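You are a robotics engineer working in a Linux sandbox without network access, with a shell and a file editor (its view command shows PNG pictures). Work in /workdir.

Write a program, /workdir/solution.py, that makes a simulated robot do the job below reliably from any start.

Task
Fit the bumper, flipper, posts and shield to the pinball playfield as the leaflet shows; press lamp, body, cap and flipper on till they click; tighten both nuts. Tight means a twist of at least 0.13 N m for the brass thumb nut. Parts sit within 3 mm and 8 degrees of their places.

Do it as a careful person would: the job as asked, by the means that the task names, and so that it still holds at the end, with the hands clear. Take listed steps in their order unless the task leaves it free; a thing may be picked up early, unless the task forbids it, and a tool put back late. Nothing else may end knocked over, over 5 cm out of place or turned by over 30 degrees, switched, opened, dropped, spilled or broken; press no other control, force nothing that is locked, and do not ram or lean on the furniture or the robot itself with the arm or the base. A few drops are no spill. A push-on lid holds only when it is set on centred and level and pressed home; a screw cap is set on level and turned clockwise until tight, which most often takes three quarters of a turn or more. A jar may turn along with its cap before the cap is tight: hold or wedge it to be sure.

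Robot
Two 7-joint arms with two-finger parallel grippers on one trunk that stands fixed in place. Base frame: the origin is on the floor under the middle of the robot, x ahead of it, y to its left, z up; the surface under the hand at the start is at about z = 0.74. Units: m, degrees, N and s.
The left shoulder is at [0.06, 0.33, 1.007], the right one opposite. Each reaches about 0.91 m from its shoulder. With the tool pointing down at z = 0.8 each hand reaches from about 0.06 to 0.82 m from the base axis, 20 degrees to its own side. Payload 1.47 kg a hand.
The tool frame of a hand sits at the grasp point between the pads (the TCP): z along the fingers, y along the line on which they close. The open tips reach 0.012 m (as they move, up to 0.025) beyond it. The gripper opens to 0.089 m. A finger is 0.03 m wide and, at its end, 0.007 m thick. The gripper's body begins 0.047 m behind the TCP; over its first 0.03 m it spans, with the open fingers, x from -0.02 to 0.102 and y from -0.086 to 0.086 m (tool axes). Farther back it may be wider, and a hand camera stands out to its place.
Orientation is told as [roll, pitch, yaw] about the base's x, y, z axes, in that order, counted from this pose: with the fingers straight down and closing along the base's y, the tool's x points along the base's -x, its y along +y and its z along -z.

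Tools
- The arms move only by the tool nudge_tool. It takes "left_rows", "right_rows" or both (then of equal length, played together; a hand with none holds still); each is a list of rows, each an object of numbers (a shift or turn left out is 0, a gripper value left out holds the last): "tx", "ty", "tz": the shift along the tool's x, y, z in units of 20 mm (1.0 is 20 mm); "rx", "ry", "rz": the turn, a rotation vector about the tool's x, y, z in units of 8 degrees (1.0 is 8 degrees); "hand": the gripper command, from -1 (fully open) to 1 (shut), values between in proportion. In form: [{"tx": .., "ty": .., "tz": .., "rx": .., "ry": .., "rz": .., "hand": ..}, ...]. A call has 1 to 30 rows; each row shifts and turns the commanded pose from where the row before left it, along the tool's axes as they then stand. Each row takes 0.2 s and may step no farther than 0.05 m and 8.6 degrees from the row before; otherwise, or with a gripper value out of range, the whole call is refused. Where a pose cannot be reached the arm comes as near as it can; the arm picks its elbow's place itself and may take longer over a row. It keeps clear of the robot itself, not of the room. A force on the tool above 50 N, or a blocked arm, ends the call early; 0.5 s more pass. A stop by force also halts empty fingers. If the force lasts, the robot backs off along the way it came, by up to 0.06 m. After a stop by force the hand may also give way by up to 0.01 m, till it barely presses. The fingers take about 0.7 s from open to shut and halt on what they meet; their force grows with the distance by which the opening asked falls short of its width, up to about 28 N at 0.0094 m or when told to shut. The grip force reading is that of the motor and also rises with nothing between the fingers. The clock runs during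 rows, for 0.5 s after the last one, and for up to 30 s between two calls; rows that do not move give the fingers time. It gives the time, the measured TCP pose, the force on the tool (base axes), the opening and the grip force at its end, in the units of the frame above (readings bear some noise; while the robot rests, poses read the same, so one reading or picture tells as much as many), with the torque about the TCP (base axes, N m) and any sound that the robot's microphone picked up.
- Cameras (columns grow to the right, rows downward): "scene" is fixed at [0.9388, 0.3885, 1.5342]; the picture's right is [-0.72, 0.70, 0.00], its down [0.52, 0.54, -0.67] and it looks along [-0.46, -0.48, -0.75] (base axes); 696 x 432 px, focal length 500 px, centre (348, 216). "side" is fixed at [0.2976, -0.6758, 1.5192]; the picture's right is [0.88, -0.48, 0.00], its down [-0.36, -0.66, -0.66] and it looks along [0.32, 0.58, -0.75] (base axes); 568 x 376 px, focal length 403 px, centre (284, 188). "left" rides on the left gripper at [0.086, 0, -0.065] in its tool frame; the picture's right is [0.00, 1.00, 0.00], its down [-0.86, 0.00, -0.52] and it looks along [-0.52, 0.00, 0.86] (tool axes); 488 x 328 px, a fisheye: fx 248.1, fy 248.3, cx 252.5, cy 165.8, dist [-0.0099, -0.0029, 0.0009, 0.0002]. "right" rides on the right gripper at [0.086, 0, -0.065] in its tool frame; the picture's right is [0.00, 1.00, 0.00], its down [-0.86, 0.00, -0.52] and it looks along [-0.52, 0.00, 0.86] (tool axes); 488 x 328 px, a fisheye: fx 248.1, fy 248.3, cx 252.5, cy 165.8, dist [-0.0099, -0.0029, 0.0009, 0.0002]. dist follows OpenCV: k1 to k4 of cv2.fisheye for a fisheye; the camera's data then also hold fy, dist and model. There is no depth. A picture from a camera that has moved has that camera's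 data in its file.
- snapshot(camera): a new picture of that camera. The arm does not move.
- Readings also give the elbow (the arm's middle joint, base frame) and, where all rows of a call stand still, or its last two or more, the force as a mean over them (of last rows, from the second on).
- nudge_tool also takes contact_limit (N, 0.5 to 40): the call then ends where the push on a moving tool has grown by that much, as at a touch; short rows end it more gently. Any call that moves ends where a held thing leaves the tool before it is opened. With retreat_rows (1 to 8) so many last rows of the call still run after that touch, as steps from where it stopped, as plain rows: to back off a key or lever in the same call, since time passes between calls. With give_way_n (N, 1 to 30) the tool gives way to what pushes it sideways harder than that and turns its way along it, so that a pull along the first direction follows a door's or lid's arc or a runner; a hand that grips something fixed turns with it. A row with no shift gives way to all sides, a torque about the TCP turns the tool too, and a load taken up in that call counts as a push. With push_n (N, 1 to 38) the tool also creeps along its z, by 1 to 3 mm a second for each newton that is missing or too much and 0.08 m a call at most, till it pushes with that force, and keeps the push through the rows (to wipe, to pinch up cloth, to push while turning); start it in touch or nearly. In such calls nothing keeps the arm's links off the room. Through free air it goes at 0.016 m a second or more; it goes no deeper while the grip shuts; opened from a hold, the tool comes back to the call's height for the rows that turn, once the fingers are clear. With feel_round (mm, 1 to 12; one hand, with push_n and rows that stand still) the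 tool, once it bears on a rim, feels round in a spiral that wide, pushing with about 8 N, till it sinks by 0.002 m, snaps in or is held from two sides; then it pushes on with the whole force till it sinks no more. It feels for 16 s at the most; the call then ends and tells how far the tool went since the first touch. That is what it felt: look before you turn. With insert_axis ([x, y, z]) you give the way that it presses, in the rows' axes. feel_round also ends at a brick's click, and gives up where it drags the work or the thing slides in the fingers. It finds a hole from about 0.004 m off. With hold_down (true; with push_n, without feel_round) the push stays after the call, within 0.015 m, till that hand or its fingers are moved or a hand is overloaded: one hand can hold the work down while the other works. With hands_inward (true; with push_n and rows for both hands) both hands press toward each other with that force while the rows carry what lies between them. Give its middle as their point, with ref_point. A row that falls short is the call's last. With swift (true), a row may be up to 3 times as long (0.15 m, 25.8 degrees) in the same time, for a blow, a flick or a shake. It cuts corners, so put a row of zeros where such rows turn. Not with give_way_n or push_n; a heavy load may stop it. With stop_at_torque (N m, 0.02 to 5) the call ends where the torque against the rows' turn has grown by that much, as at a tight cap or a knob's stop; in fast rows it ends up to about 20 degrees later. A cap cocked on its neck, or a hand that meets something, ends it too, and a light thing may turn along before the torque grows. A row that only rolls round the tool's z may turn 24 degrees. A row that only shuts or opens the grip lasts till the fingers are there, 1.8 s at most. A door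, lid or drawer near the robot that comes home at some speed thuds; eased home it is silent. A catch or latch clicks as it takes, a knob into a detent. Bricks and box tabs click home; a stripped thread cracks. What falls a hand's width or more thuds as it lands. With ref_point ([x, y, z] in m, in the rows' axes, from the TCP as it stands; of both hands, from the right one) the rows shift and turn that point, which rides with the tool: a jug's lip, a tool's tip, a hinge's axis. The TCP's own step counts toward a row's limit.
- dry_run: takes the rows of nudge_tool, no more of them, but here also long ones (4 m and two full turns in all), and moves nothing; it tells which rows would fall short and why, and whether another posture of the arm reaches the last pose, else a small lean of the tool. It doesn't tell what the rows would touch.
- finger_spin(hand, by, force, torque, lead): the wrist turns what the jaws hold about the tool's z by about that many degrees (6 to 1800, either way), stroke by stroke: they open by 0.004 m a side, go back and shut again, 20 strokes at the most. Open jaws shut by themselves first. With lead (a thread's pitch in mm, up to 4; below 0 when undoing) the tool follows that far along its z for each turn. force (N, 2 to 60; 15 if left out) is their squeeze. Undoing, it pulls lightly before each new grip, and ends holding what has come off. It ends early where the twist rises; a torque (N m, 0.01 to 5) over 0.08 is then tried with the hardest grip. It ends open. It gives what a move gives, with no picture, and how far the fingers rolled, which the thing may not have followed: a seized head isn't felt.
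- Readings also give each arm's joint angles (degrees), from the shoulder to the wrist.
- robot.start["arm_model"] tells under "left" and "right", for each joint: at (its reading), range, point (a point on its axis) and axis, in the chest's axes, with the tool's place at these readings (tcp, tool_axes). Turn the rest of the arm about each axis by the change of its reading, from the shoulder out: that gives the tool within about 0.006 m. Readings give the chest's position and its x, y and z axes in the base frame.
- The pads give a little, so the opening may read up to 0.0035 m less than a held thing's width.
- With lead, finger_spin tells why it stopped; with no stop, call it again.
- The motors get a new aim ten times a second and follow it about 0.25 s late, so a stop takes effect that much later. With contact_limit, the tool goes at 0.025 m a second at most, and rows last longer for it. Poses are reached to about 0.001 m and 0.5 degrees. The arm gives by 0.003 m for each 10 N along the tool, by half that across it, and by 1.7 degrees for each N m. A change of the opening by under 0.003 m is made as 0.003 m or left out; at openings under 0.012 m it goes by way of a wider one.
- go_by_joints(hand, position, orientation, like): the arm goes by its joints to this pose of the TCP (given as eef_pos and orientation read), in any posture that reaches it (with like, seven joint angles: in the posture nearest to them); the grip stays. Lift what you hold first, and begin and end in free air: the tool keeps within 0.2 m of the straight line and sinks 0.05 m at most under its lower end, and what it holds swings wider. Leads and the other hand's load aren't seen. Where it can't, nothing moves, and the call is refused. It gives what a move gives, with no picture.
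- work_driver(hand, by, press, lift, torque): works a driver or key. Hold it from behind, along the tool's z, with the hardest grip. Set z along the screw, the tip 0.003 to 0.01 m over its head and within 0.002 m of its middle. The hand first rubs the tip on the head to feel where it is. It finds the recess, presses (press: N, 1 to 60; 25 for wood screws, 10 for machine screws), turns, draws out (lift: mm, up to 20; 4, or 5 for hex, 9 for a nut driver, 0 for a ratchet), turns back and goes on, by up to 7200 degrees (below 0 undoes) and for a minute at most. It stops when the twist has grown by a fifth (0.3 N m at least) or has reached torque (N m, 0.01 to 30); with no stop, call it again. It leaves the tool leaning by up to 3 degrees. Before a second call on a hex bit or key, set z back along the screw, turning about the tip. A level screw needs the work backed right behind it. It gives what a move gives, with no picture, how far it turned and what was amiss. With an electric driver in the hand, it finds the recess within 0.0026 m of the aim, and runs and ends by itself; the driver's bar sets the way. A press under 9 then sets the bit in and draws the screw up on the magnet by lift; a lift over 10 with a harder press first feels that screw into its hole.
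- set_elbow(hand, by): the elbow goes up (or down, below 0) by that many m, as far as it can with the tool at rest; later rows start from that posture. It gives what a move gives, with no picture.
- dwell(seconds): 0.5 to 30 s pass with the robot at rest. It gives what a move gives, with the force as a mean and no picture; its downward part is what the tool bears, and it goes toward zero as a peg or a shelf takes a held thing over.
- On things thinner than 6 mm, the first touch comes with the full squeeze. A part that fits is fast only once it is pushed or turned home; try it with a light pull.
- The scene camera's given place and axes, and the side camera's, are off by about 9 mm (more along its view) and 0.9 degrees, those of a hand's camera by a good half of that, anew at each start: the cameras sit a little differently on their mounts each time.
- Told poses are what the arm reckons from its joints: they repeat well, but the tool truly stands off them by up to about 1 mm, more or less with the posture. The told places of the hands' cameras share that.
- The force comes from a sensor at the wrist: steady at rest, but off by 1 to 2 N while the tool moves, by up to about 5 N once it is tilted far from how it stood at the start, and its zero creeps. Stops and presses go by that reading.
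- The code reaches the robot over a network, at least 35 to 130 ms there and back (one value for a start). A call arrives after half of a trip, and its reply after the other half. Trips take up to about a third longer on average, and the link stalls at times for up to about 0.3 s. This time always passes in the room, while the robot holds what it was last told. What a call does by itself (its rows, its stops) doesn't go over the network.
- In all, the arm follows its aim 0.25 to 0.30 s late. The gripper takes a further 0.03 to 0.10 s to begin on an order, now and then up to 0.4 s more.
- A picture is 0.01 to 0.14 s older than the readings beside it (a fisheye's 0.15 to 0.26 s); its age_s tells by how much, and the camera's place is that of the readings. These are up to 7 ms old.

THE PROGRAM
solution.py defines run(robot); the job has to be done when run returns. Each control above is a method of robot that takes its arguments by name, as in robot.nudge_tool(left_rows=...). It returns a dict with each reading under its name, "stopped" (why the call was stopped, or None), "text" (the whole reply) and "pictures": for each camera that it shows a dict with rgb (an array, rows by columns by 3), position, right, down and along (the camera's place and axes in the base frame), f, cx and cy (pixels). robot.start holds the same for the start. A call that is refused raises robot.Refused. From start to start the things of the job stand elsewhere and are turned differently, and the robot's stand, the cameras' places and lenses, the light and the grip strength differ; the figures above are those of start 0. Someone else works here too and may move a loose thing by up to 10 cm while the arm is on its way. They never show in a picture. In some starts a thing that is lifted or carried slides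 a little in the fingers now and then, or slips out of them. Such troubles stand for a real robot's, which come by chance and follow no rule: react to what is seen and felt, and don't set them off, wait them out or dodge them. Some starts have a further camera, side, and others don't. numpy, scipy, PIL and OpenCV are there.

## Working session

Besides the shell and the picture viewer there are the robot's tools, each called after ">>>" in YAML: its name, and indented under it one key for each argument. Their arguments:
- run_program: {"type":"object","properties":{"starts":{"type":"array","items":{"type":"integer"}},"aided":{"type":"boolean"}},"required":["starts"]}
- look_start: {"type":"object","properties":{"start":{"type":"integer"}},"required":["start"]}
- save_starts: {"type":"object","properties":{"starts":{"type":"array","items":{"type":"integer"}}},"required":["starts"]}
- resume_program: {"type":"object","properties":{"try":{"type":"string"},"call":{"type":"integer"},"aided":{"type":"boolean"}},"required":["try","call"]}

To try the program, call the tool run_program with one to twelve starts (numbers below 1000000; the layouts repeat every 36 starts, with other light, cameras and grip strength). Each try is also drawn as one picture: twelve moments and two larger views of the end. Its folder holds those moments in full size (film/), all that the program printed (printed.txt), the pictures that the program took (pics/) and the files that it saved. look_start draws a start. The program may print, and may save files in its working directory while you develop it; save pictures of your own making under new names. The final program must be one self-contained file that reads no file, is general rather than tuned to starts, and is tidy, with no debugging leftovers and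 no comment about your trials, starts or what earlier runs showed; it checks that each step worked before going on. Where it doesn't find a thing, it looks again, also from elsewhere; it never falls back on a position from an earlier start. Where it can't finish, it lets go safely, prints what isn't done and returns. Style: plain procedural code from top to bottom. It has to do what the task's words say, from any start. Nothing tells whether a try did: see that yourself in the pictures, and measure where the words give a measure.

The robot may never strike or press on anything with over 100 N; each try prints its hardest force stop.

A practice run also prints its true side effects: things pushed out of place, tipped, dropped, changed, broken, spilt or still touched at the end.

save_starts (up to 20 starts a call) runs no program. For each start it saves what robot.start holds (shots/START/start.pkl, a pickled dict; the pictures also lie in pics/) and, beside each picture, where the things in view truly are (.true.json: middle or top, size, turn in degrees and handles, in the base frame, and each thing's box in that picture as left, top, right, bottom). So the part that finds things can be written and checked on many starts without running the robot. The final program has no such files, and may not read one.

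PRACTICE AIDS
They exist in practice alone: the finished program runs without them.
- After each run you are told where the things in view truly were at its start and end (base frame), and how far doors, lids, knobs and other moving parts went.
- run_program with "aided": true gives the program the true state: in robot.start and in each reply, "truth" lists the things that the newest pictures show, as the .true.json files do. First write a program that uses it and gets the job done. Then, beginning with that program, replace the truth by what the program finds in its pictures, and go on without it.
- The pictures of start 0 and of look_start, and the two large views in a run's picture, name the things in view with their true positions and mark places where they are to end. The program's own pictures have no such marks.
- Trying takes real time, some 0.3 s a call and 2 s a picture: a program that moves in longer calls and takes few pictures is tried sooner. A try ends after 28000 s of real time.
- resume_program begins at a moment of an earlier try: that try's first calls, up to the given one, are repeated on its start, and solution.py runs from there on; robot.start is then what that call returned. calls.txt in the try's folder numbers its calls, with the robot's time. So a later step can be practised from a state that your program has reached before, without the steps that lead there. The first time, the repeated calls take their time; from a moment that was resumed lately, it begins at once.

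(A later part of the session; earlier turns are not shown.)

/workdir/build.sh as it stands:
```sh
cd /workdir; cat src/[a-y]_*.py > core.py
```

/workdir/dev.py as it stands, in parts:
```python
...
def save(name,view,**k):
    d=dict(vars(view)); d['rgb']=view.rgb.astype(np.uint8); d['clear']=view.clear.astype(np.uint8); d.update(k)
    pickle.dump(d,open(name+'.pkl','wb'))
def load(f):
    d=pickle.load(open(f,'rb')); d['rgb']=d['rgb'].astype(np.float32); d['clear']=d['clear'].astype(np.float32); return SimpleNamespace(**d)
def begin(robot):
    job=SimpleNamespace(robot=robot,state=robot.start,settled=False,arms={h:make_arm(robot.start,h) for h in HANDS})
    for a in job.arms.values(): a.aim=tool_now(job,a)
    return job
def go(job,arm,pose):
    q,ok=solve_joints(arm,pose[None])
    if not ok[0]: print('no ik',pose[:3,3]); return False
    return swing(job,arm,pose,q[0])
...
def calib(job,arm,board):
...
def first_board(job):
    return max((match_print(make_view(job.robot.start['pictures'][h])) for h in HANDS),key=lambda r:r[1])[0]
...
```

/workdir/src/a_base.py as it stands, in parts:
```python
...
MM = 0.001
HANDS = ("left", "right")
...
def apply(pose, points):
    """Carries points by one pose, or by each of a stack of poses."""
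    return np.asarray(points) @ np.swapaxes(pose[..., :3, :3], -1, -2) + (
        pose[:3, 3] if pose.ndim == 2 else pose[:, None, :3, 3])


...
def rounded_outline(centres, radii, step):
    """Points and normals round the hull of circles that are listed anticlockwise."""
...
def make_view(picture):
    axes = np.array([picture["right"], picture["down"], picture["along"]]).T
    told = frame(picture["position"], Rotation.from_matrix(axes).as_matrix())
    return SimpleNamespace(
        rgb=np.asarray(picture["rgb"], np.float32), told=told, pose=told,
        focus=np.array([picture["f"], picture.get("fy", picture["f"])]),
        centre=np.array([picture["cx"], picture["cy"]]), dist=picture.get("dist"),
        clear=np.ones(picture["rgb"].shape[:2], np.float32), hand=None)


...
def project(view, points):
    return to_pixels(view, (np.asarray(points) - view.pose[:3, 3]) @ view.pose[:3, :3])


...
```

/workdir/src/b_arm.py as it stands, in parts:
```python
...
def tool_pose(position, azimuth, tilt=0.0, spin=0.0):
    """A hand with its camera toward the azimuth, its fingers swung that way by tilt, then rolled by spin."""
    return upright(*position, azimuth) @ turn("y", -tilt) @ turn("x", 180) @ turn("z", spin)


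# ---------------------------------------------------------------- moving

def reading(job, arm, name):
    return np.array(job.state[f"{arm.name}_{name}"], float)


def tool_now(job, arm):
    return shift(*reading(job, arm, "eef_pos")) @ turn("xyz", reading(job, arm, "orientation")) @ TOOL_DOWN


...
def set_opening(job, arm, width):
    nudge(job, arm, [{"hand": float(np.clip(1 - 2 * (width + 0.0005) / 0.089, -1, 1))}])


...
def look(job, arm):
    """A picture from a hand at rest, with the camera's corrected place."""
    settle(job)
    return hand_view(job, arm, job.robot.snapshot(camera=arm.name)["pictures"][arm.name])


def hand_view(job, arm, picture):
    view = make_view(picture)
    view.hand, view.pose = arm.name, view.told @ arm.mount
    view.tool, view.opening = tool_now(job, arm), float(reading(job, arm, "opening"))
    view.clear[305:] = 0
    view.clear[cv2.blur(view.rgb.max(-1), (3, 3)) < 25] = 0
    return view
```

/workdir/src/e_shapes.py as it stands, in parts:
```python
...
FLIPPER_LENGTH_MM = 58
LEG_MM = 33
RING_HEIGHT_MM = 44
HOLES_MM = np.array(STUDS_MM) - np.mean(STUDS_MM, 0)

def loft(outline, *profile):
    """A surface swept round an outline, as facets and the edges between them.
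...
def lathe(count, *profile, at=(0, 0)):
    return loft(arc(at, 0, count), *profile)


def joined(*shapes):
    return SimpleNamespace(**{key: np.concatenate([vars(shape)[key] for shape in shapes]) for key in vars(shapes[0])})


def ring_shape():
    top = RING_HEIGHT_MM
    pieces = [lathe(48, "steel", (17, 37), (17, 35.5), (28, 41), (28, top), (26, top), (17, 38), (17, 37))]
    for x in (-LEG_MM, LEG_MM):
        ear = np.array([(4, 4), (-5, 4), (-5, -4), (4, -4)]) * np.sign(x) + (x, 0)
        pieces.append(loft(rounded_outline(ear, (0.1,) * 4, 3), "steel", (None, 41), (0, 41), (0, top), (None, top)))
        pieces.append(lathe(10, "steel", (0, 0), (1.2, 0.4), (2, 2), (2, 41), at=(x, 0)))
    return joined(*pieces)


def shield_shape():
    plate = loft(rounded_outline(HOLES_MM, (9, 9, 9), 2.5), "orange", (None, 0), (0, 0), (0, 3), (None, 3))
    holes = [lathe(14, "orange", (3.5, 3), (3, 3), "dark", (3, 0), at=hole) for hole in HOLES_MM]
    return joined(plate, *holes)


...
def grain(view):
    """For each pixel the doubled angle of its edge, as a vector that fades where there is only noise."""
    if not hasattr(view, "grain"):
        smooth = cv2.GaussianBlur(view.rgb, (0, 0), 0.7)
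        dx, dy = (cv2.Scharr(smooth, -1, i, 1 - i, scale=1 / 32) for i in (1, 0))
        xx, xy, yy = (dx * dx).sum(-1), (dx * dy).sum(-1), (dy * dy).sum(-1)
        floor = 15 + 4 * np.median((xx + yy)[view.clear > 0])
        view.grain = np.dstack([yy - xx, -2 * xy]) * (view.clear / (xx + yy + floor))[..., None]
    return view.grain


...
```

View /workdir/v/m.png

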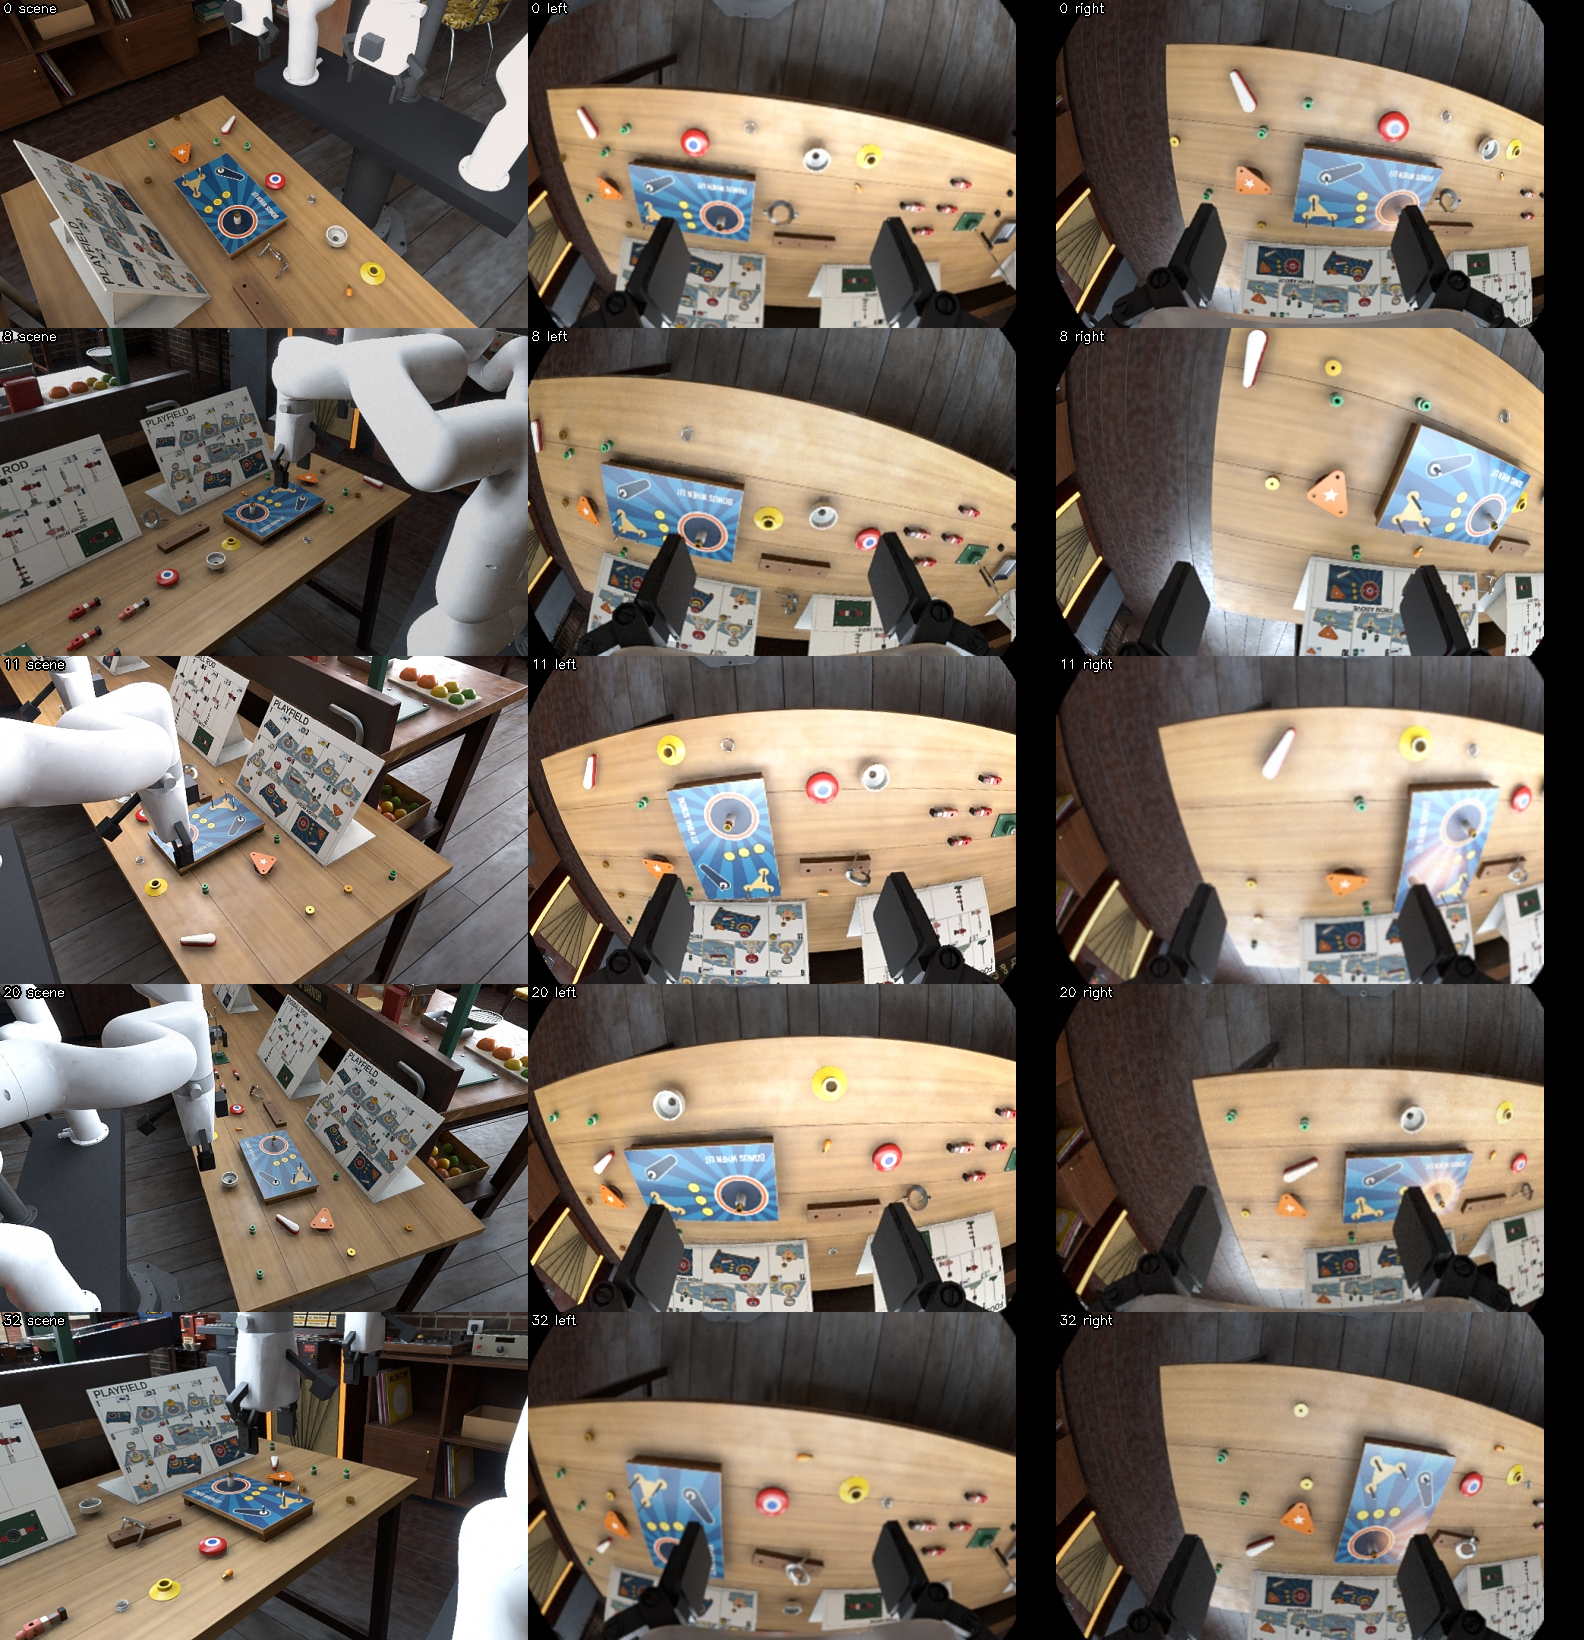

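```bash
cd /workdir && python3 - <<'E'
s=open('src/b_arm.py').read()
s=s.replace('''

# ---------------------------------------------------------------- moving
''','''

def tip_reach(opening):
    """How far the fingertips stand beyond the tool point at an opening."""
    return np.interp(opening / MM, (0, 15, 30, 45, 60, 75, 89), (24.4, 25.1, 24.8, 23.4, 20.9, 17.2, 12)) * MM


def hand_boxes(opening):
    """The hand as boxes (low corner, high corner) in the tool frame; the first eight are its fingers."""
    pad, tip = opening / 2 / MM, tip_reach(opening) / MM
    finger = np.array([[(-15, pad, tip - 7), (15, pad + 7, tip)],
                       [(-15, pad, tip - 40), (15, pad + 14, tip - 7)],
                       [(-15, pad + 2, tip - 55), (15, pad + 24, tip - 40)],
                       [(-12, pad + 2, -80), (12, min(pad + 48, 86), tip - 52)]])
    body = [[(-30, -54, -190), (38, 54, -45)], [(-56, -17, -120), (-30, 17, -82)], [(38, -15, -125), (106, 15, -55)]]
    return np.sort(np.concatenate([finger, finger * (1, -1, 1), body]), 1) * MM


def box_points(low, high, step):
    """Points all over the faces of a box."""
    lines = [np.linspace(a, b, int((b - a) / step) + 2) for a, b in zip(low, high)]
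    points = np.stack(np.meshgrid(*lines), -1).reshape(-1, 3)
    return points[((points == low) | (points == high)).any(1)]


# ---------------------------------------------------------------- moving
''')
s=s[:s.index('def hand_view')]+'''def hand_view(job, arm, picture):
    view = make_view(picture)
    view.hand, view.tool, view.opening = arm.name, tool_now(job, arm), float(reading(job, arm, "opening"))
    return mounted(view, arm.mount)


def mounted(view, mount):
    """Gives a hand's view its camera's true place and blanks the lens's rim and the hand itself."""
    view.pose = view.told @ mount
    covered = cv2.morphologyEx(np.uint8(view.rgb.max(-1) < 14), cv2.MORPH_OPEN, np.ones((9, 9)))
    covered[:, 80:-80] = 0
    covered = cv2.dilate(covered, np.ones((7, 7)))
    covered[302:] = 1
    for low, high in hand_boxes(view.opening)[:8]:
        pixels = project(view, apply(view.tool, box_points(low, high, 0.02)))
        cv2.fillConvexPoly(covered, cv2.convexHull(np.int32(pixels.round())), 1)
    view.clear, view.grain = np.float32(1 - covered), None
    return view
'''
open('src/b_arm.py','w').write(s)
s=open('src/e_shapes.py').read()
s=s.replace('if not hasattr(view, "grain"):','if view.grain is None:')
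a=s.index('def ring_shape'); b=s.index('def shield_shape')
s=s[:a]+'''def ring_shape():
    pieces = [lathe(48, "steel", (17, 38.6), (17, 37.1), (28, 41.2), (28, 44.2), (17, 40.1), (17, 38.6))]
    for side in (-1, 1):
        ear = rounded_outline(side * np.array([(36.8, 3.7), (28, 3.7), (28, -3.7), (36.8, -3.7)]), (0.1,) * 4, 3)
        pieces.append(loft(ear, "steel", (None, 41.5), (0, 41.5), (0, 44), (None, 44)))
        pieces.append(lathe(10, "steel", (0, 0), (1.3, 0.4), (2.2, 2), (2.2, 41.5), at=(side * 33, 0)))
    return joined(*pieces)


'''+s[b:]
s=s.replace('LEG_MM = 33\nRING_HEIGHT_MM = 44\n','')
open('src/e_shapes.py','w').write(s)
s=open('src/a_base.py').read()
s=s.replace('np.float32), hand=None)','np.float32), grain=None, hand=None)')
open('src/a_base.py','w').write(s)
s=open('dev.py').read()
s=s.replace("d.update(k)","d['grain']=None; d.update(k)").replace("return SimpleNamespace(**d)","d['grain']=None; return SimpleNamespace(**d)")
open('dev.py','w').write(s)
E
./build.sh; cat > solution.py <<'E'
import sys
sys.path.insert(0,'/workdir')
from dev import *
import io,contextlib
def run(robot):
    job=begin(robot); L,R=job.arms['left'],job.arms['right']
    b=first_board(job); out={}
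    first={h:hand_view(job,job.arms[h],robot.start['pictures'][h]) for h in HANDS}
    def pk(arm): go(job,arm,tool_pose((0.28,0.58*arm.side,1.08),45*arm.side,0))
    for arm,other,ys in ((R,L,(-0.1,-0.37)),(L,R,(0.14,0.38,0.62))):
        pk(other); set_opening(job,arm,0.0)
        with contextlib.redirect_stdout(open('log.txt','a')): out[arm.name]=calib(job,arm,b)
        out['m'+arm.name]=arm.mount
        save(f's_{arm.name}_first',mounted(first[arm.name],arm.mount))
        pts=[(0.38,y,31) for y in ys]+[(0.65,y,38) for y in ys[::-1]]
        for i,(x,y,t) in enumerate(pts):
            if go(job,arm,tool_pose((x,y,0.93),0,t)): save(f's_{arm.name}_{i}',look(job,arm))
    T={}
    pk(L)
    for c in robot.start['pictures']:
        for t in robot.snapshot(camera=c)['truth']: T[(t['name'],tuple(t['centre']))]=t
    out['truth']=list(T.values()); out['truth0']=robot.start['truth']
    pickle.dump(out,open('out.pkl','wb'))
E
```

```text
(no output)
```

>>> run_program:
  starts: [0,1,2,3,4,5,6,7,8,9,10,11]
  aided: true

```text
start 0: the program ran to its end; ended at 93 s after 75 calls; force stops 0; side effects: none; picture: runs/009_start0/film.png
truly, at the start (base frame, m): pinball playfield piece middle [0.619, -0.082, 0.775], turned -98.0 degrees; skirt spring middle [0.458, 0.057, 0.744], turned 70.0 degrees; yellow bumper skirt middle [0.518, 0.284, 0.748], turned 152.0 degrees; kicker ring middle [0.656, 0.109, 0.753], turned -97.0 degrees; green star post middle [0.446, -0.198, 0.752], turned -137.0 degrees; green star post middle [0.635, -0.406, 0.752], turned 50.0 degrees; green star post middle [0.497, -0.276, 0.752], turned -151.0 degrees; orange slingshot shield middle [0.592, -0.301, 0.759], turned -91.0 degrees; orange bumper lamp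 middle [0.59, 0.273, 0.746], turned -146.0 degrees; white bumper body middle [0.511, 0.175, 0.755], turned 91.0 degrees; red bumper cap middle [0.483, -0.049, 0.75], turned 17.0 degrees; flipper bat middle [0.424, -0.303, 0.751], turned -8.0 degrees; brass thumb nut middle [0.721, -0.299, 0.746], turned -143.0 degrees; brass thumb nut middle [0.512, -0.453, 0.746], turned -28.0 degrees; round oak rest middle [0.598, -0.308, 0.749], turned -91.0 degrees
truly, at the end (base frame, m): pinball playfield piece middle [0.619, -0.082, 0.775], turned -98.0 degrees; skirt spring middle [0.458, 0.057, 0.744], turned 70.0 degrees; yellow bumper skirt middle [0.518, 0.284, 0.748], turned 152.0 degrees; kicker ring middle [0.656, 0.109, 0.753], turned -97.0 degrees; green star post middle [0.446, -0.198, 0.752], turned -137.0 degrees; green star post middle [0.635, -0.406, 0.752], turned 50.0 degrees; green star post middle [0.497, -0.276, 0.752], turned -151.0 degrees; orange slingshot shield middle [0.592, -0.301, 0.759], turned -91.0 degrees; orange bumper lamp middle [0.59, 0.273, 0.746], turned -146.0 degrees; white bumper body middle [0.511, 0.175, 0.755], turned 91.0 degrees; red bumper cap middle [0.483, -0.049, 0.75], turned 17.0 degrees; flipper bat middle [0.424, -0.303, 0.751], turned -8.0 degrees; brass thumb nut middle [0.721, -0.299, 0.746], turned -143.0 degrees; brass thumb nut middle [0.512, -0.453, 0.746], turned -28.0 degrees

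start 1: the program ran to its end; ended at 97 s after 75 calls; force stops 0; side effects: none; picture: runs/009_start1/film.png
truly, at the start (base frame, m): pinball playfield piece middle [0.684, 0.064, 0.775], turned -82.0 degrees; skirt spring middle [0.426, 0.18, 0.744], turned 33.0 degrees; yellow bumper skirt middle [0.483, 0.448, 0.748], turned 91.0 degrees; kicker ring middle [0.637, 0.273, 0.753], turned 111.0 degrees; green star post middle [0.522, -0.245, 0.752], turned -72.0 degrees; green star post middle [0.505, 0.063, 0.752], turned -57.0 degrees; green star post middle [0.657, -0.146, 0.752], turned -1.0 degrees; orange slingshot shield middle [0.8, -0.128, 0.759], turned -98.0 degrees; orange bumper lamp middle [0.61, 0.4, 0.746], turned 160.0 degrees; white bumper body middle [0.477, 0.246, 0.755], turned -13.0 degrees; red bumper cap middle [0.526, 0.132, 0.75], turned -157.0 degrees; flipper bat middle [0.794, -0.226, 0.751], turned 106.0 degrees; brass thumb nut middle [0.881, -0.238, 0.746], turned 13.0 degrees; brass thumb nut middle [0.524, -0.154, 0.746], turned 135.0 degrees
truly, at the end (base frame, m): pinball playfield piece middle [0.684, 0.064, 0.775], turned -82.0 degrees; skirt spring middle [0.426, 0.18, 0.744], turned 33.0 degrees; yellow bumper skirt middle [0.483, 0.448, 0.748], turned 91.0 degrees; kicker ring middle [0.637, 0.273, 0.753], turned 111.0 degrees; green star post middle [0.522, -0.245, 0.752], turned -72.0 degrees; green star post middle [0.505, 0.063, 0.752], turned -57.0 degrees; green star post middle [0.657, -0.146, 0.752], turned -1.0 degrees; orange slingshot shield middle [0.8, -0.128, 0.759], turned -98.0 degrees; orange bumper lamp middle [0.61, 0.4, 0.746], turned 160.0 degrees; white bumper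 body middle [0.477, 0.246, 0.755], turned -13.0 degrees; red bumper cap middle [0.526, 0.132, 0.75], turned -157.0 degrees; flipper bat middle [0.794, -0.226, 0.751], turned 106.0 degrees; brass thumb nut middle [0.881, -0.238, 0.746], turned 13.0 degrees; brass thumb nut middle [0.524, -0.154, 0.746], turned 135.0 degrees; red player middle [0.46, 0.679, 0.75], turned -85.0 degrees; cracked player middle [0.55, 0.566, 0.75], turned -85.0 degrees

start 2: the program ran to its end; ended at 91 s after 75 calls; force stops 0; side effects: none; picture: runs/009_start2/film.png
truly, at the start (base frame, m): pinball playfield piece middle [0.666, -0.028, 0.775], turned -90.0 degrees; skirt spring middle [0.566, 0.237, 0.744], turned -98.0 degrees; yellow bumper skirt middle [0.49, 0.14, 0.748], turned 148.0 degrees; kicker ring middle [0.651, 0.369, 0.753], turned -156.0 degrees; green star post middle [0.493, 0.001, 0.752], turned -126.0 degrees; green star post middle [0.826, -0.21, 0.752], turned -134.0 degrees; green star post middle [0.585, -0.352, 0.752], turned 96.0 degrees; orange slingshot shield middle [0.756, -0.269, 0.759], turned -69.0 degrees; orange bumper lamp middle [0.538, 0.316, 0.746], turned -89.0 degrees; white bumper body middle [0.499, -0.121, 0.755], turned -9.0 degrees; red bumper cap middle [0.586, 0.153, 0.75], turned -173.0 degrees; flipper bat middle [0.644, -0.229, 0.751], turned -145.0 degrees; brass thumb nut middle [0.549, -0.235, 0.746], turned 95.0 degrees; brass thumb nut middle [0.717, -0.355, 0.746], turned 104.0 degrees; drilled oak block middle [0.722, 0.227, 0.749], turned -85.0 degrees; cracked player middle [0.564, 0.457, 0.75], turned -85.0 degrees
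truly, at the end (base frame, m): pinball playfield piece middle [0.666, -0.028, 0.775], turned -90.0 degrees; skirt spring middle [0.566, 0.237, 0.744], turned -98.0 degrees; yellow bumper skirt middle [0.49, 0.14, 0.748], turned 148.0 degrees; kicker ring middle [0.651, 0.369, 0.753], turned -156.0 degrees; green star post middle [0.493, 0.001, 0.752], turned -126.0 degrees; green star post middle [0.826, -0.21, 0.752], turned -134.0 degrees; green star post middle [0.585, -0.352, 0.752], turned 96.0 degrees; orange slingshot shield middle [0.756, -0.269, 0.759], turned -69.0 degrees; orange bumper lamp middle [0.538, 0.316, 0.746], turned -89.0 degrees; white bumper body middle [0.499, -0.121, 0.755], turned -9.0 degrees; red bumper cap middle [0.586, 0.153, 0.75], turned -173.0 degrees; flipper bat middle [0.644, -0.229, 0.751], turned -145.0 degrees; brass thumb nut middle [0.549, -0.235, 0.746], turned 95.0 degrees; brass thumb nut middle [0.717, -0.355, 0.746], turned 104.0 degrees; red player middle [0.474, 0.57, 0.75], turned -85.0 degrees; red player middle [0.554, 0.577, 0.75], turned -85.0 degrees

start 3: the program ran to its end; ended at 91 s after 75 calls; force stops 0; side effects: none; picture: runs/009_start3/film.png
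truly, at the start (base frame, m): pinball playfield piece middle [0.508, 0.243, 0.775], turned -15.0 degrees; skirt spring middle [0.417, 0.061, 0.744], turned 143.0 degrees; yellow bumper skirt middle [0.411, 0.563, 0.748], turned -94.0 degrees; kicker ring middle [0.627, 0.628, 0.762], turned 64.0 degrees; green star post middle [0.638, 0.026, 0.752], turned -14.0 degrees; green star post middle [0.709, 0.068, 0.752], turned -91.0 degrees; green star post middle [0.486, 0.052, 0.752], turned 4.0 degrees; orange slingshot shield middle [0.562, -0.021, 0.759], turned -80.0 degrees; orange bumper lamp middle [0.33, 0.526, 0.746], turned -12.0 degrees; white bumper body middle [0.494, 0.459, 0.755], turned -173.0 degrees; red bumper cap middle [0.407, 0.431, 0.75], turned -72.0 degrees; flipper bat middle [0.464, -0.024, 0.751], turned -27.0 degrees; brass thumb nut middle [0.447, -0.159, 0.746], turned 45.0 degrees; brass thumb nut middle [0.64, 0.081, 0.746], turned -157.0 degrees; round oak rest middle [0.569, -0.026, 0.749], turned -80.0 degrees; cracked player middle [0.458, 0.716, 0.75], turned -82.0 degrees
truly, at the end (base frame, m): pinball playfield piece middle [0.508, 0.243, 0.775], turned -15.0 degrees; skirt spring middle [0.417, 0.061, 0.744], turned 143.0 degrees; yellow bumper skirt middle [0.411, 0.563, 0.748], turned -94.0 degrees; kicker ring middle [0.627, 0.628, 0.762], turned 64.0 degrees; green star post middle [0.638, 0.026, 0.752], turned -14.0 degrees; green star post middle [0.709, 0.068, 0.752], turned -91.0 degrees; green star post middle [0.486, 0.052, 0.752], turned 4.0 degrees; orange slingshot shield middle [0.562, -0.021, 0.759], turned -80.0 degrees; orange bumper lamp middle [0.33, 0.526, 0.746], turned -12.0 degrees; white bumper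 body middle [0.494, 0.459, 0.755], turned -173.0 degrees; red bumper cap middle [0.407, 0.431, 0.75], turned -72.0 degrees; flipper bat middle [0.464, -0.024, 0.751], turned -27.0 degrees; brass thumb nut middle [0.447, -0.159, 0.746], turned 45.0 degrees; brass thumb nut middle [0.64, 0.081, 0.746], turned -157.0 degrees; cracked player middle [0.458, 0.716, 0.75], turned -82.0 degrees; red player middle [0.362, 0.823, 0.75], turned -82.0 degrees

start 4: the program ran to its end; ended at 93 s after 75 calls; force stops 0; side effects: none; picture: runs/009_start4/film.png
truly, at the start (base frame, m): pinball playfield piece middle [0.539, 0.176, 0.775], turned 101.0 degrees; skirt spring middle [0.425, 0.137, 0.744], turned 110.0 degrees; yellow bumper skirt middle [0.446, 0.373, 0.748], turned -177.0 degrees; kicker ring middle [0.685, 0.439, 0.753], turned 115.0 degrees; green star post middle [0.755, 0.096, 0.752], turned 1.0 degrees; green star post middle [0.693, 0.045, 0.752], turned 58.0 degrees; green star post middle [0.602, -0.109, 0.752], turned -47.0 degrees; orange slingshot shield middle [0.783, -0.031, 0.759], turned -82.0 degrees; orange bumper lamp middle [0.778, 0.4, 0.746], turned -36.0 degrees; white bumper body middle [0.697, 0.166, 0.755], turned 153.0 degrees; red bumper cap middle [0.615, 0.529, 0.75], turned 65.0 degrees; flipper bat middle [0.669, -0.032, 0.751], turned -139.0 degrees; brass thumb nut middle [0.436, -0.03, 0.746], turned 127.0 degrees; brass thumb nut middle [0.477, -0.136, 0.746], turned -12.0 degrees
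truly, at the end (base frame, m): pinball playfield piece middle [0.539, 0.176, 0.775], turned 101.0 degrees; skirt spring middle [0.425, 0.137, 0.744], turned 110.0 degrees; yellow bumper skirt middle [0.446, 0.373, 0.748], turned -177.0 degrees; kicker ring middle [0.685, 0.439, 0.753], turned 115.0 degrees; green star post middle [0.755, 0.096, 0.752], turned 1.0 degrees; green star post middle [0.693, 0.045, 0.752], turned 58.0 degrees; green star post middle [0.602, -0.109, 0.752], turned -47.0 degrees; orange slingshot shield middle [0.783, -0.031, 0.759], turned -82.0 degrees; orange bumper lamp middle [0.778, 0.4, 0.746], turned -36.0 degrees; white bumper body middle [0.697, 0.166, 0.755], turned 153.0 degrees; red bumper cap middle [0.615, 0.529, 0.75], turned 65.0 degrees; flipper bat middle [0.669, -0.032, 0.751], turned -139.0 degrees; brass thumb nut middle [0.436, -0.03, 0.746], turned 127.0 degrees; brass thumb nut middle [0.477, -0.136, 0.746], turned -12.0 degrees; red player middle [0.379, 0.769, 0.75], turned -81.0 degrees; cracked player middle [0.476, 0.663, 0.75], turned -81.0 degrees

start 5: the program ran to its end; ended at 96 s after 75 calls; force stops 0; side effects: none; picture: runs/009_start5/film.png
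truly, at the start (base frame, m): pinball playfield piece middle [0.598, -0.087, 0.775], turned -104.0 degrees; skirt spring middle [0.471, -0.003, 0.744], turned 86.0 degrees; yellow bumper skirt middle [0.583, 0.168, 0.748], turned 78.0 degrees; kicker ring middle [0.672, 0.15, 0.753], turned -158.0 degrees; green star post middle [0.508, 0.081, 0.752], turned 61.0 degrees; green star post middle [0.393, -0.19, 0.752], turned 4.0 degrees; green star post middle [0.364, -0.303, 0.752], turned 40.0 degrees; orange slingshot shield middle [0.533, -0.327, 0.759], turned -107.0 degrees; orange bumper lamp middle [0.511, 0.14, 0.746], turned 58.0 degrees; white bumper body middle [0.497, 0.271, 0.755], turned 114.0 degrees; red bumper cap middle [0.745, -0.094, 0.75], turned -175.0 degrees; flipper bat middle [0.418, -0.109, 0.751], turned 151.0 degrees; brass thumb nut middle [0.451, -0.231, 0.746], turned -77.0 degrees; brass thumb nut middle [0.614, -0.383, 0.746], turned 9.0 degrees; round oak rest middle [0.537, -0.335, 0.749], turned -107.0 degrees
truly, at the end (base frame, m): pinball playfield piece middle [0.598, -0.087, 0.775], turned -104.0 degrees; skirt spring middle [0.471, -0.003, 0.744], turned 86.0 degrees; yellow bumper skirt middle [0.583, 0.168, 0.748], turned 78.0 degrees; kicker ring middle [0.672, 0.15, 0.753], turned -158.0 degrees; green star post middle [0.508, 0.081, 0.752], turned 61.0 degrees; green star post middle [0.393, -0.19, 0.752], turned 4.0 degrees; green star post middle [0.364, -0.303, 0.752], turned 40.0 degrees; orange slingshot shield middle [0.533, -0.327, 0.759], turned -107.0 degrees; orange bumper lamp middle [0.511, 0.14, 0.746], turned 58.0 degrees; white bumper body middle [0.497, 0.271, 0.755], turned 114.0 degrees;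 red bumper cap middle [0.745, -0.094, 0.75], turned -175.0 degrees; flipper bat middle [0.418, -0.109, 0.751], turned 151.0 degrees; brass thumb nut middle [0.451, -0.231, 0.746], turned -77.0 degrees; brass thumb nut middle [0.614, -0.383, 0.746], turned 9.0 degrees

start 6: the program ran to its end; ended at 92 s after 75 calls; force stops 0; side effects: none; picture: runs/009_start6/film.png
truly, at the start (base frame, m): pinball playfield piece middle [0.621, -0.053, 0.775], turned -84.0 degrees; skirt spring middle [0.461, 0.023, 0.744], turned 88.0 degrees; yellow bumper skirt middle [0.461, 0.153, 0.748], turned -90.0 degrees; kicker ring middle [0.643, 0.185, 0.753], turned -98.0 degrees; green star post middle [0.49, -0.014, 0.752], turned 92.0 degrees; green star post middle [0.477, -0.281, 0.752], turned 93.0 degrees; green star post middle [0.817, -0.204, 0.752], turned 61.0 degrees; orange slingshot shield middle [0.764, -0.28, 0.759], turned -115.0 degrees; orange bumper lamp middle [0.767, 0.073, 0.746], turned -139.0 degrees; white bumper body middle [0.538, 0.186, 0.755], turned 159.0 degrees; red bumper cap middle [0.584, 0.287, 0.75], turned 114.0 degrees; flipper bat middle [0.555, -0.266, 0.751], turned -37.0 degrees; brass thumb nut middle [0.642, -0.285, 0.746], turned 156.0 degrees; brass thumb nut middle [0.805, -0.373, 0.746], turned -19.0 degrees; round oak rest middle [0.767, -0.289, 0.749], turned -115.0 degrees; drilled oak block middle [0.746, 0.233, 0.749], turned -89.0 degrees
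truly, at the end (base frame, m): pinball playfield piece middle [0.621, -0.053, 0.775], turned -84.0 degrees; skirt spring middle [0.461, 0.023, 0.744], turned 88.0 degrees; yellow bumper skirt middle [0.461, 0.153, 0.748], turned -90.0 degrees; kicker ring middle [0.643, 0.185, 0.753], turned -98.0 degrees; green star post middle [0.49, -0.014, 0.752], turned 92.0 degrees; green star post middle [0.477, -0.281, 0.752], turned 93.0 degrees; green star post middle [0.817, -0.204, 0.752], turned 61.0 degrees; orange slingshot shield middle [0.764, -0.28, 0.759], turned -115.0 degrees; orange bumper lamp middle [0.767, 0.073, 0.746], turned -139.0 degrees; white bumper body middle [0.538, 0.186, 0.755], turned 159.0 degrees; red bumper cap middle [0.584, 0.287, 0.75], turned 114.0 degrees; flipper bat middle [0.555, -0.266, 0.751], turned -37.0 degrees; brass thumb nut middle [0.642, -0.285, 0.746], turned 156.0 degrees; brass thumb nut middle [0.805, -0.373, 0.746], turned -19.0 degrees; red player middle [0.518, 0.59, 0.75], turned -89.0 degrees

start 7: the program ran to its end; ended at 95 s after 75 calls; force stops 0; side effects: none; picture: runs/009_start7/film.png
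truly, at the start (base frame, m): pinball playfield piece middle [0.672, -0.077, 0.775], turned -93.0 degrees; skirt spring middle [0.588, 0.121, 0.744], turned 80.0 degrees; yellow bumper skirt middle [0.703, 0.3, 0.748], turned 134.0 degrees; kicker ring middle [0.669, 0.148, 0.753], turned -57.0 degrees; green star post middle [0.532, 0.017, 0.752], turned -109.0 degrees; green star post middle [0.781, -0.07, 0.752], turned -88.0 degrees; green star post middle [0.666, -0.342, 0.752], turned -149.0 degrees; orange slingshot shield middle [0.74, -0.293, 0.759], turned -95.0 degrees; orange bumper lamp middle [0.675, 0.228, 0.746], turned 78.0 degrees; white bumper body middle [0.558, 0.208, 0.755], turned -77.0 degrees; red bumper cap middle [0.81, -0.011, 0.75], turned 173.0 degrees; flipper bat middle [0.517, -0.067, 0.751], turned 35.0 degrees; brass thumb nut middle [0.813, -0.324, 0.746], turned -87.0 degrees; brass thumb nut middle [0.602, -0.301, 0.746], turned 128.0 degrees; drilled oak block middle [0.78, 0.183, 0.749], turned -93.0 degrees
truly, at the end (base frame, m): pinball playfield piece middle [0.672, -0.077, 0.775], turned -93.0 degrees; skirt spring middle [0.588, 0.121, 0.744], turned 80.0 degrees; yellow bumper skirt middle [0.703, 0.3, 0.748], turned 134.0 degrees; kicker ring middle [0.669, 0.148, 0.753], turned -57.0 degrees; green star post middle [0.532, 0.017, 0.752], turned -109.0 degrees; green star post middle [0.781, -0.07, 0.752], turned -88.0 degrees; green star post middle [0.666, -0.342, 0.752], turned -149.0 degrees; orange slingshot shield middle [0.74, -0.293, 0.759], turned -95.0 degrees; orange bumper lamp middle [0.675, 0.228, 0.746], turned 78.0 degrees; white bumper body middle [0.558, 0.208, 0.755], turned -77.0 degrees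; red bumper cap middle [0.81, -0.011, 0.75], turned 173.0 degrees; flipper bat middle [0.517, -0.067, 0.751], turned 35.0 degrees; brass thumb nut middle [0.813, -0.324, 0.746], turned -87.0 degrees; brass thumb nut middle [0.602, -0.301, 0.746], turned 128.0 degrees; red player middle [0.579, 0.556, 0.75], turned -93.0 degrees

start 8: the program ran to its end; ended at 95 s after 75 calls; force stops 0; side effects: none; picture: runs/009_start8/film.png
truly, at the start (base frame, m): pinball playfield piece middle [0.621, -0.129, 0.775], turned -103.0 degrees; skirt spring middle [0.48, -0.069, 0.744], turned 9.0 degrees; yellow bumper skirt middle [0.647, 0.058, 0.748], turned -74.0 degrees; kicker ring middle [0.9, 0.09, 0.753], turned -166.0 degrees; green star post middle [0.488, -0.352, 0.752], turned -41.0 degrees; green star post middle [0.748, -0.298, 0.752], turned -16.0 degrees; green star post middle [0.484, -0.233, 0.752], turned -127.0 degrees; orange slingshot shield middle [0.622, -0.344, 0.759], turned -129.0 degrees; orange bumper lamp middle [0.758, -0.17, 0.746], turned 162.0 degrees; white bumper body middle [0.625, 0.153, 0.755], turned -134.0 degrees; red bumper cap middle [0.697, 0.257, 0.75], turned 109.0 degrees; flipper bat middle [0.433, -0.455, 0.751], turned 137.0 degrees; brass thumb nut middle [0.447, -0.357, 0.746], turned -2.0 degrees; brass thumb nut middle [0.61, -0.438, 0.746], turned 124.0 degrees; round oak rest middle [0.623, -0.353, 0.749], turned -129.0 degrees; drilled oak block middle [0.772, 0.109, 0.749], turned -103.0 degrees
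truly, at the end (base frame, m): pinball playfield piece middle [0.621, -0.129, 0.775], turned -103.0 degrees; skirt spring middle [0.48, -0.069, 0.744], turned 9.0 degrees; yellow bumper skirt middle [0.647, 0.058, 0.748], turned -74.0 degrees; kicker ring middle [0.9, 0.09, 0.753], turned -166.0 degrees; green star post middle [0.488, -0.352, 0.752], turned -41.0 degrees; green star post middle [0.748, -0.298, 0.752], turned -16.0 degrees; green star post middle [0.484, -0.233, 0.752], turned -127.0 degrees; orange slingshot shield middle [0.622, -0.344, 0.759], turned -129.0 degrees; orange bumper lamp middle [0.758, -0.17, 0.746], turned 162.0 degrees; white bumper body middle [0.625, 0.153, 0.755], turned -134.0 degrees; red bumper cap middle [0.697, 0.257, 0.75], turned 109.0 degrees; flipper bat middle [0.433, -0.455, 0.751], turned 137.0 degrees; brass thumb nut middle [0.447, -0.357, 0.746], turned -2.0 degrees; brass thumb nut middle [0.61, -0.438, 0.746], turned 124.0 degrees

start 9: the program ran to its end; ended at 97 s after 75 calls; force stops 0; side effects: none; picture: runs/009_start9/film.png
truly, at the start (base frame, m): pinball playfield piece middle [0.653, 0.054, 0.775], turned -7.0 degrees; skirt spring middle [0.414, 0.408, 0.744], turned -17.0 degrees; yellow bumper skirt middle [0.588, 0.233, 0.748], turned 86.0 degrees; kicker ring middle [0.701, 0.307, 0.758], turned 12.0 degrees; green star post middle [0.486, -0.219, 0.752], turned -24.0 degrees; green star post middle [0.585, -0.221, 0.752], turned 177.0 degrees; green star post middle [0.484, 0.019, 0.752], turned 91.0 degrees; orange slingshot shield middle [0.773, -0.132, 0.759], turned -87.0 degrees; orange bumper lamp middle [0.534, 0.362, 0.746], turned 145.0 degrees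; white bumper body middle [0.504, 0.208, 0.755], turned 180.0 degrees; red bumper cap middle [0.509, 0.444, 0.75], turned 57.0 degrees; flipper bat middle [0.563, -0.134, 0.751], turned -103.0 degrees; brass thumb nut middle [0.625, -0.141, 0.746], turned -66.0 degrees; brass thumb nut middle [0.662, -0.222, 0.746], turned -112.0 degrees; round oak rest middle [0.779, -0.138, 0.749], turned -87.0 degrees
truly, at the end (base frame, m): pinball playfield piece middle [0.653, 0.054, 0.775], turned -7.0 degrees; skirt spring middle [0.414, 0.408, 0.744], turned -17.0 degrees; yellow bumper skirt middle [0.588, 0.233, 0.748], turned 86.0 degrees; kicker ring middle [0.701, 0.307, 0.758], turned 12.0 degrees; green star post middle [0.486, -0.219, 0.752], turned -24.0 degrees; green star post middle [0.585, -0.221, 0.752], turned 177.0 degrees; green star post middle [0.484, 0.019, 0.752], turned 91.0 degrees; orange slingshot shield middle [0.773, -0.132, 0.759], turned -87.0 degrees; orange bumper lamp middle [0.534, 0.362, 0.746], turned 145.0 degrees; white bumper body middle [0.504, 0.208, 0.755], turned 180.0 degrees; red bumper cap middle [0.509, 0.444, 0.75], turned 57.0 degrees; flipper bat middle [0.563, -0.134, 0.751], turned -103.0 degrees; brass thumb nut middle [0.625, -0.141, 0.746], turned -66.0 degrees; brass thumb nut middle [0.662, -0.222, 0.746], turned -112.0 degrees; red player middle [0.482, 0.717, 0.75], turned -88.0 degrees; cracked player middle [0.567, 0.6, 0.75], turned -88.0 degrees

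start 10: the program ran to its end; ended at 91 s after 75 calls; force stops 0; side effects: none; picture: runs/009_start10/film.png
truly, at the start (base frame, m): pinball playfield piece middle [0.632, 0.075, 0.775], turned -103.0 degrees; skirt spring middle [0.677, 0.372, 0.744], turned 91.0 degrees; yellow bumper skirt middle [0.44, 0.137, 0.748], turned -60.0 degrees; kicker ring middle [0.731, 0.281, 0.759], turned 106.0 degrees; green star post middle [0.573, -0.299, 0.752], turned -61.0 degrees; green star post middle [0.483, -0.007, 0.752], turned 87.0 degrees; green star post middle [0.643, -0.271, 0.752], turned -33.0 degrees; orange slingshot shield middle [0.622, -0.184, 0.759], turned -81.0 degrees; orange bumper lamp middle [0.447, 0.398, 0.746], turned -103.0 degrees; white bumper body middle [0.489, 0.32, 0.755], turned 109.0 degrees; red bumper cap middle [0.535, 0.399, 0.75], turned -105.0 degrees; flipper bat middle [0.493, -0.194, 0.751], turned 77.0 degrees; brass thumb nut middle [0.472, -0.257, 0.746], turned 55.0 degrees; brass thumb nut middle [0.423, -0.074, 0.746], turned 26.0 degrees; round oak rest middle [0.629, -0.19, 0.749], turned -81.0 degrees
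truly, at the end (base frame, m): pinball playfield piece middle [0.632, 0.075, 0.775], turned -103.0 degrees; skirt spring middle [0.677, 0.372, 0.744], turned 91.0 degrees; yellow bumper skirt middle [0.44, 0.137, 0.748], turned -60.0 degrees; kicker ring middle [0.731, 0.281, 0.759], turned 106.0 degrees; green star post middle [0.573, -0.299, 0.752], turned -61.0 degrees; green star post middle [0.483, -0.007, 0.752], turned 87.0 degrees; green star post middle [0.643, -0.271, 0.752], turned -33.0 degrees; orange slingshot shield middle [0.622, -0.184, 0.759], turned -81.0 degrees; orange bumper lamp middle [0.447, 0.398, 0.746], turned -103.0 degrees; white bumper body middle [0.489, 0.32, 0.755], turned 109.0 degrees; red bumper cap middle [0.535, 0.399, 0.75], turned -105.0 degrees; flipper bat middle [0.493, -0.194, 0.751], turned 77.0 degrees; brass thumb nut middle [0.472, -0.257, 0.746], turned 55.0 degrees; brass thumb nut middle [0.423, -0.074, 0.746], turned 26.0 degrees

start 11: the program ran to its end; ended at 97 s after 75 calls; force stops 0; side effects: none; picture: runs/009_start11/film.png
truly, at the start (base frame, m): pinball playfield piece middle [0.612, 0.112, 0.775], turned 6.0 degrees; skirt spring middle [0.421, 0.124, 0.744], turned 56.0 degrees; yellow bumper skirt middle [0.423, 0.021, 0.748], turned 102.0 degrees; kicker ring middle [0.678, 0.379, 0.758], turned 37.0 degrees; green star post middle [0.758, -0.011, 0.752], turned 165.0 degrees; green star post middle [0.518, -0.057, 0.752], turned 120.0 degrees; green star post middle [0.924, -0.273, 0.752], turned 29.0 degrees; orange slingshot shield middle [0.668, -0.065, 0.759], turned -56.0 degrees; orange bumper lamp middle [0.76, 0.306, 0.746], turned -100.0 degrees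; white bumper body middle [0.468, 0.366, 0.755], turned 160.0 degrees; red bumper cap middle [0.496, 0.279, 0.75], turned 89.0 degrees; flipper bat middle [0.443, -0.172, 0.751], turned -60.0 degrees; brass thumb nut middle [0.69, -0.242, 0.746], turned -70.0 degrees; brass thumb nut middle [0.804, -0.244, 0.746], turned -123.0 degrees; round oak rest middle [0.677, -0.067, 0.749], turned -56.0 degrees; drilled oak block middle [0.675, 0.323, 0.749], turned -88.0 degrees
truly, at the end (base frame, m): pinball playfield piece middle [0.612, 0.112, 0.775], turned 6.0 degrees; skirt spring middle [0.421, 0.124, 0.744], turned 56.0 degrees; yellow bumper skirt middle [0.423, 0.021, 0.748], turned 102.0 degrees; kicker ring middle [0.678, 0.379, 0.758], turned 37.0 degrees; green star post middle [0.758, -0.011, 0.752], turned 165.0 degrees; green star post middle [0.518, -0.057, 0.752], turned 120.0 degrees; green star post middle [0.924, -0.273, 0.752], turned 29.0 degrees; orange slingshot shield middle [0.668, -0.065, 0.759], turned -56.0 degrees; orange bumper lamp middle [0.76, 0.306, 0.746], turned -100.0 degrees; white bumper body middle [0.468, 0.366, 0.755], turned 160.0 degrees; red bumper cap middle [0.496, 0.279, 0.75], turned 89.0 degrees; flipper bat middle [0.443, -0.172, 0.751], turned -60.0 degrees; brass thumb nut middle [0.69, -0.242, 0.746], turned -70.0 degrees; brass thumb nut middle [0.804, -0.244, 0.746], turned -123.0 degrees; red player middle [0.457, 0.67, 0.75], turned -88.0 degrees; cracked player middle [0.542, 0.553, 0.75], turned -88.0 degrees
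```

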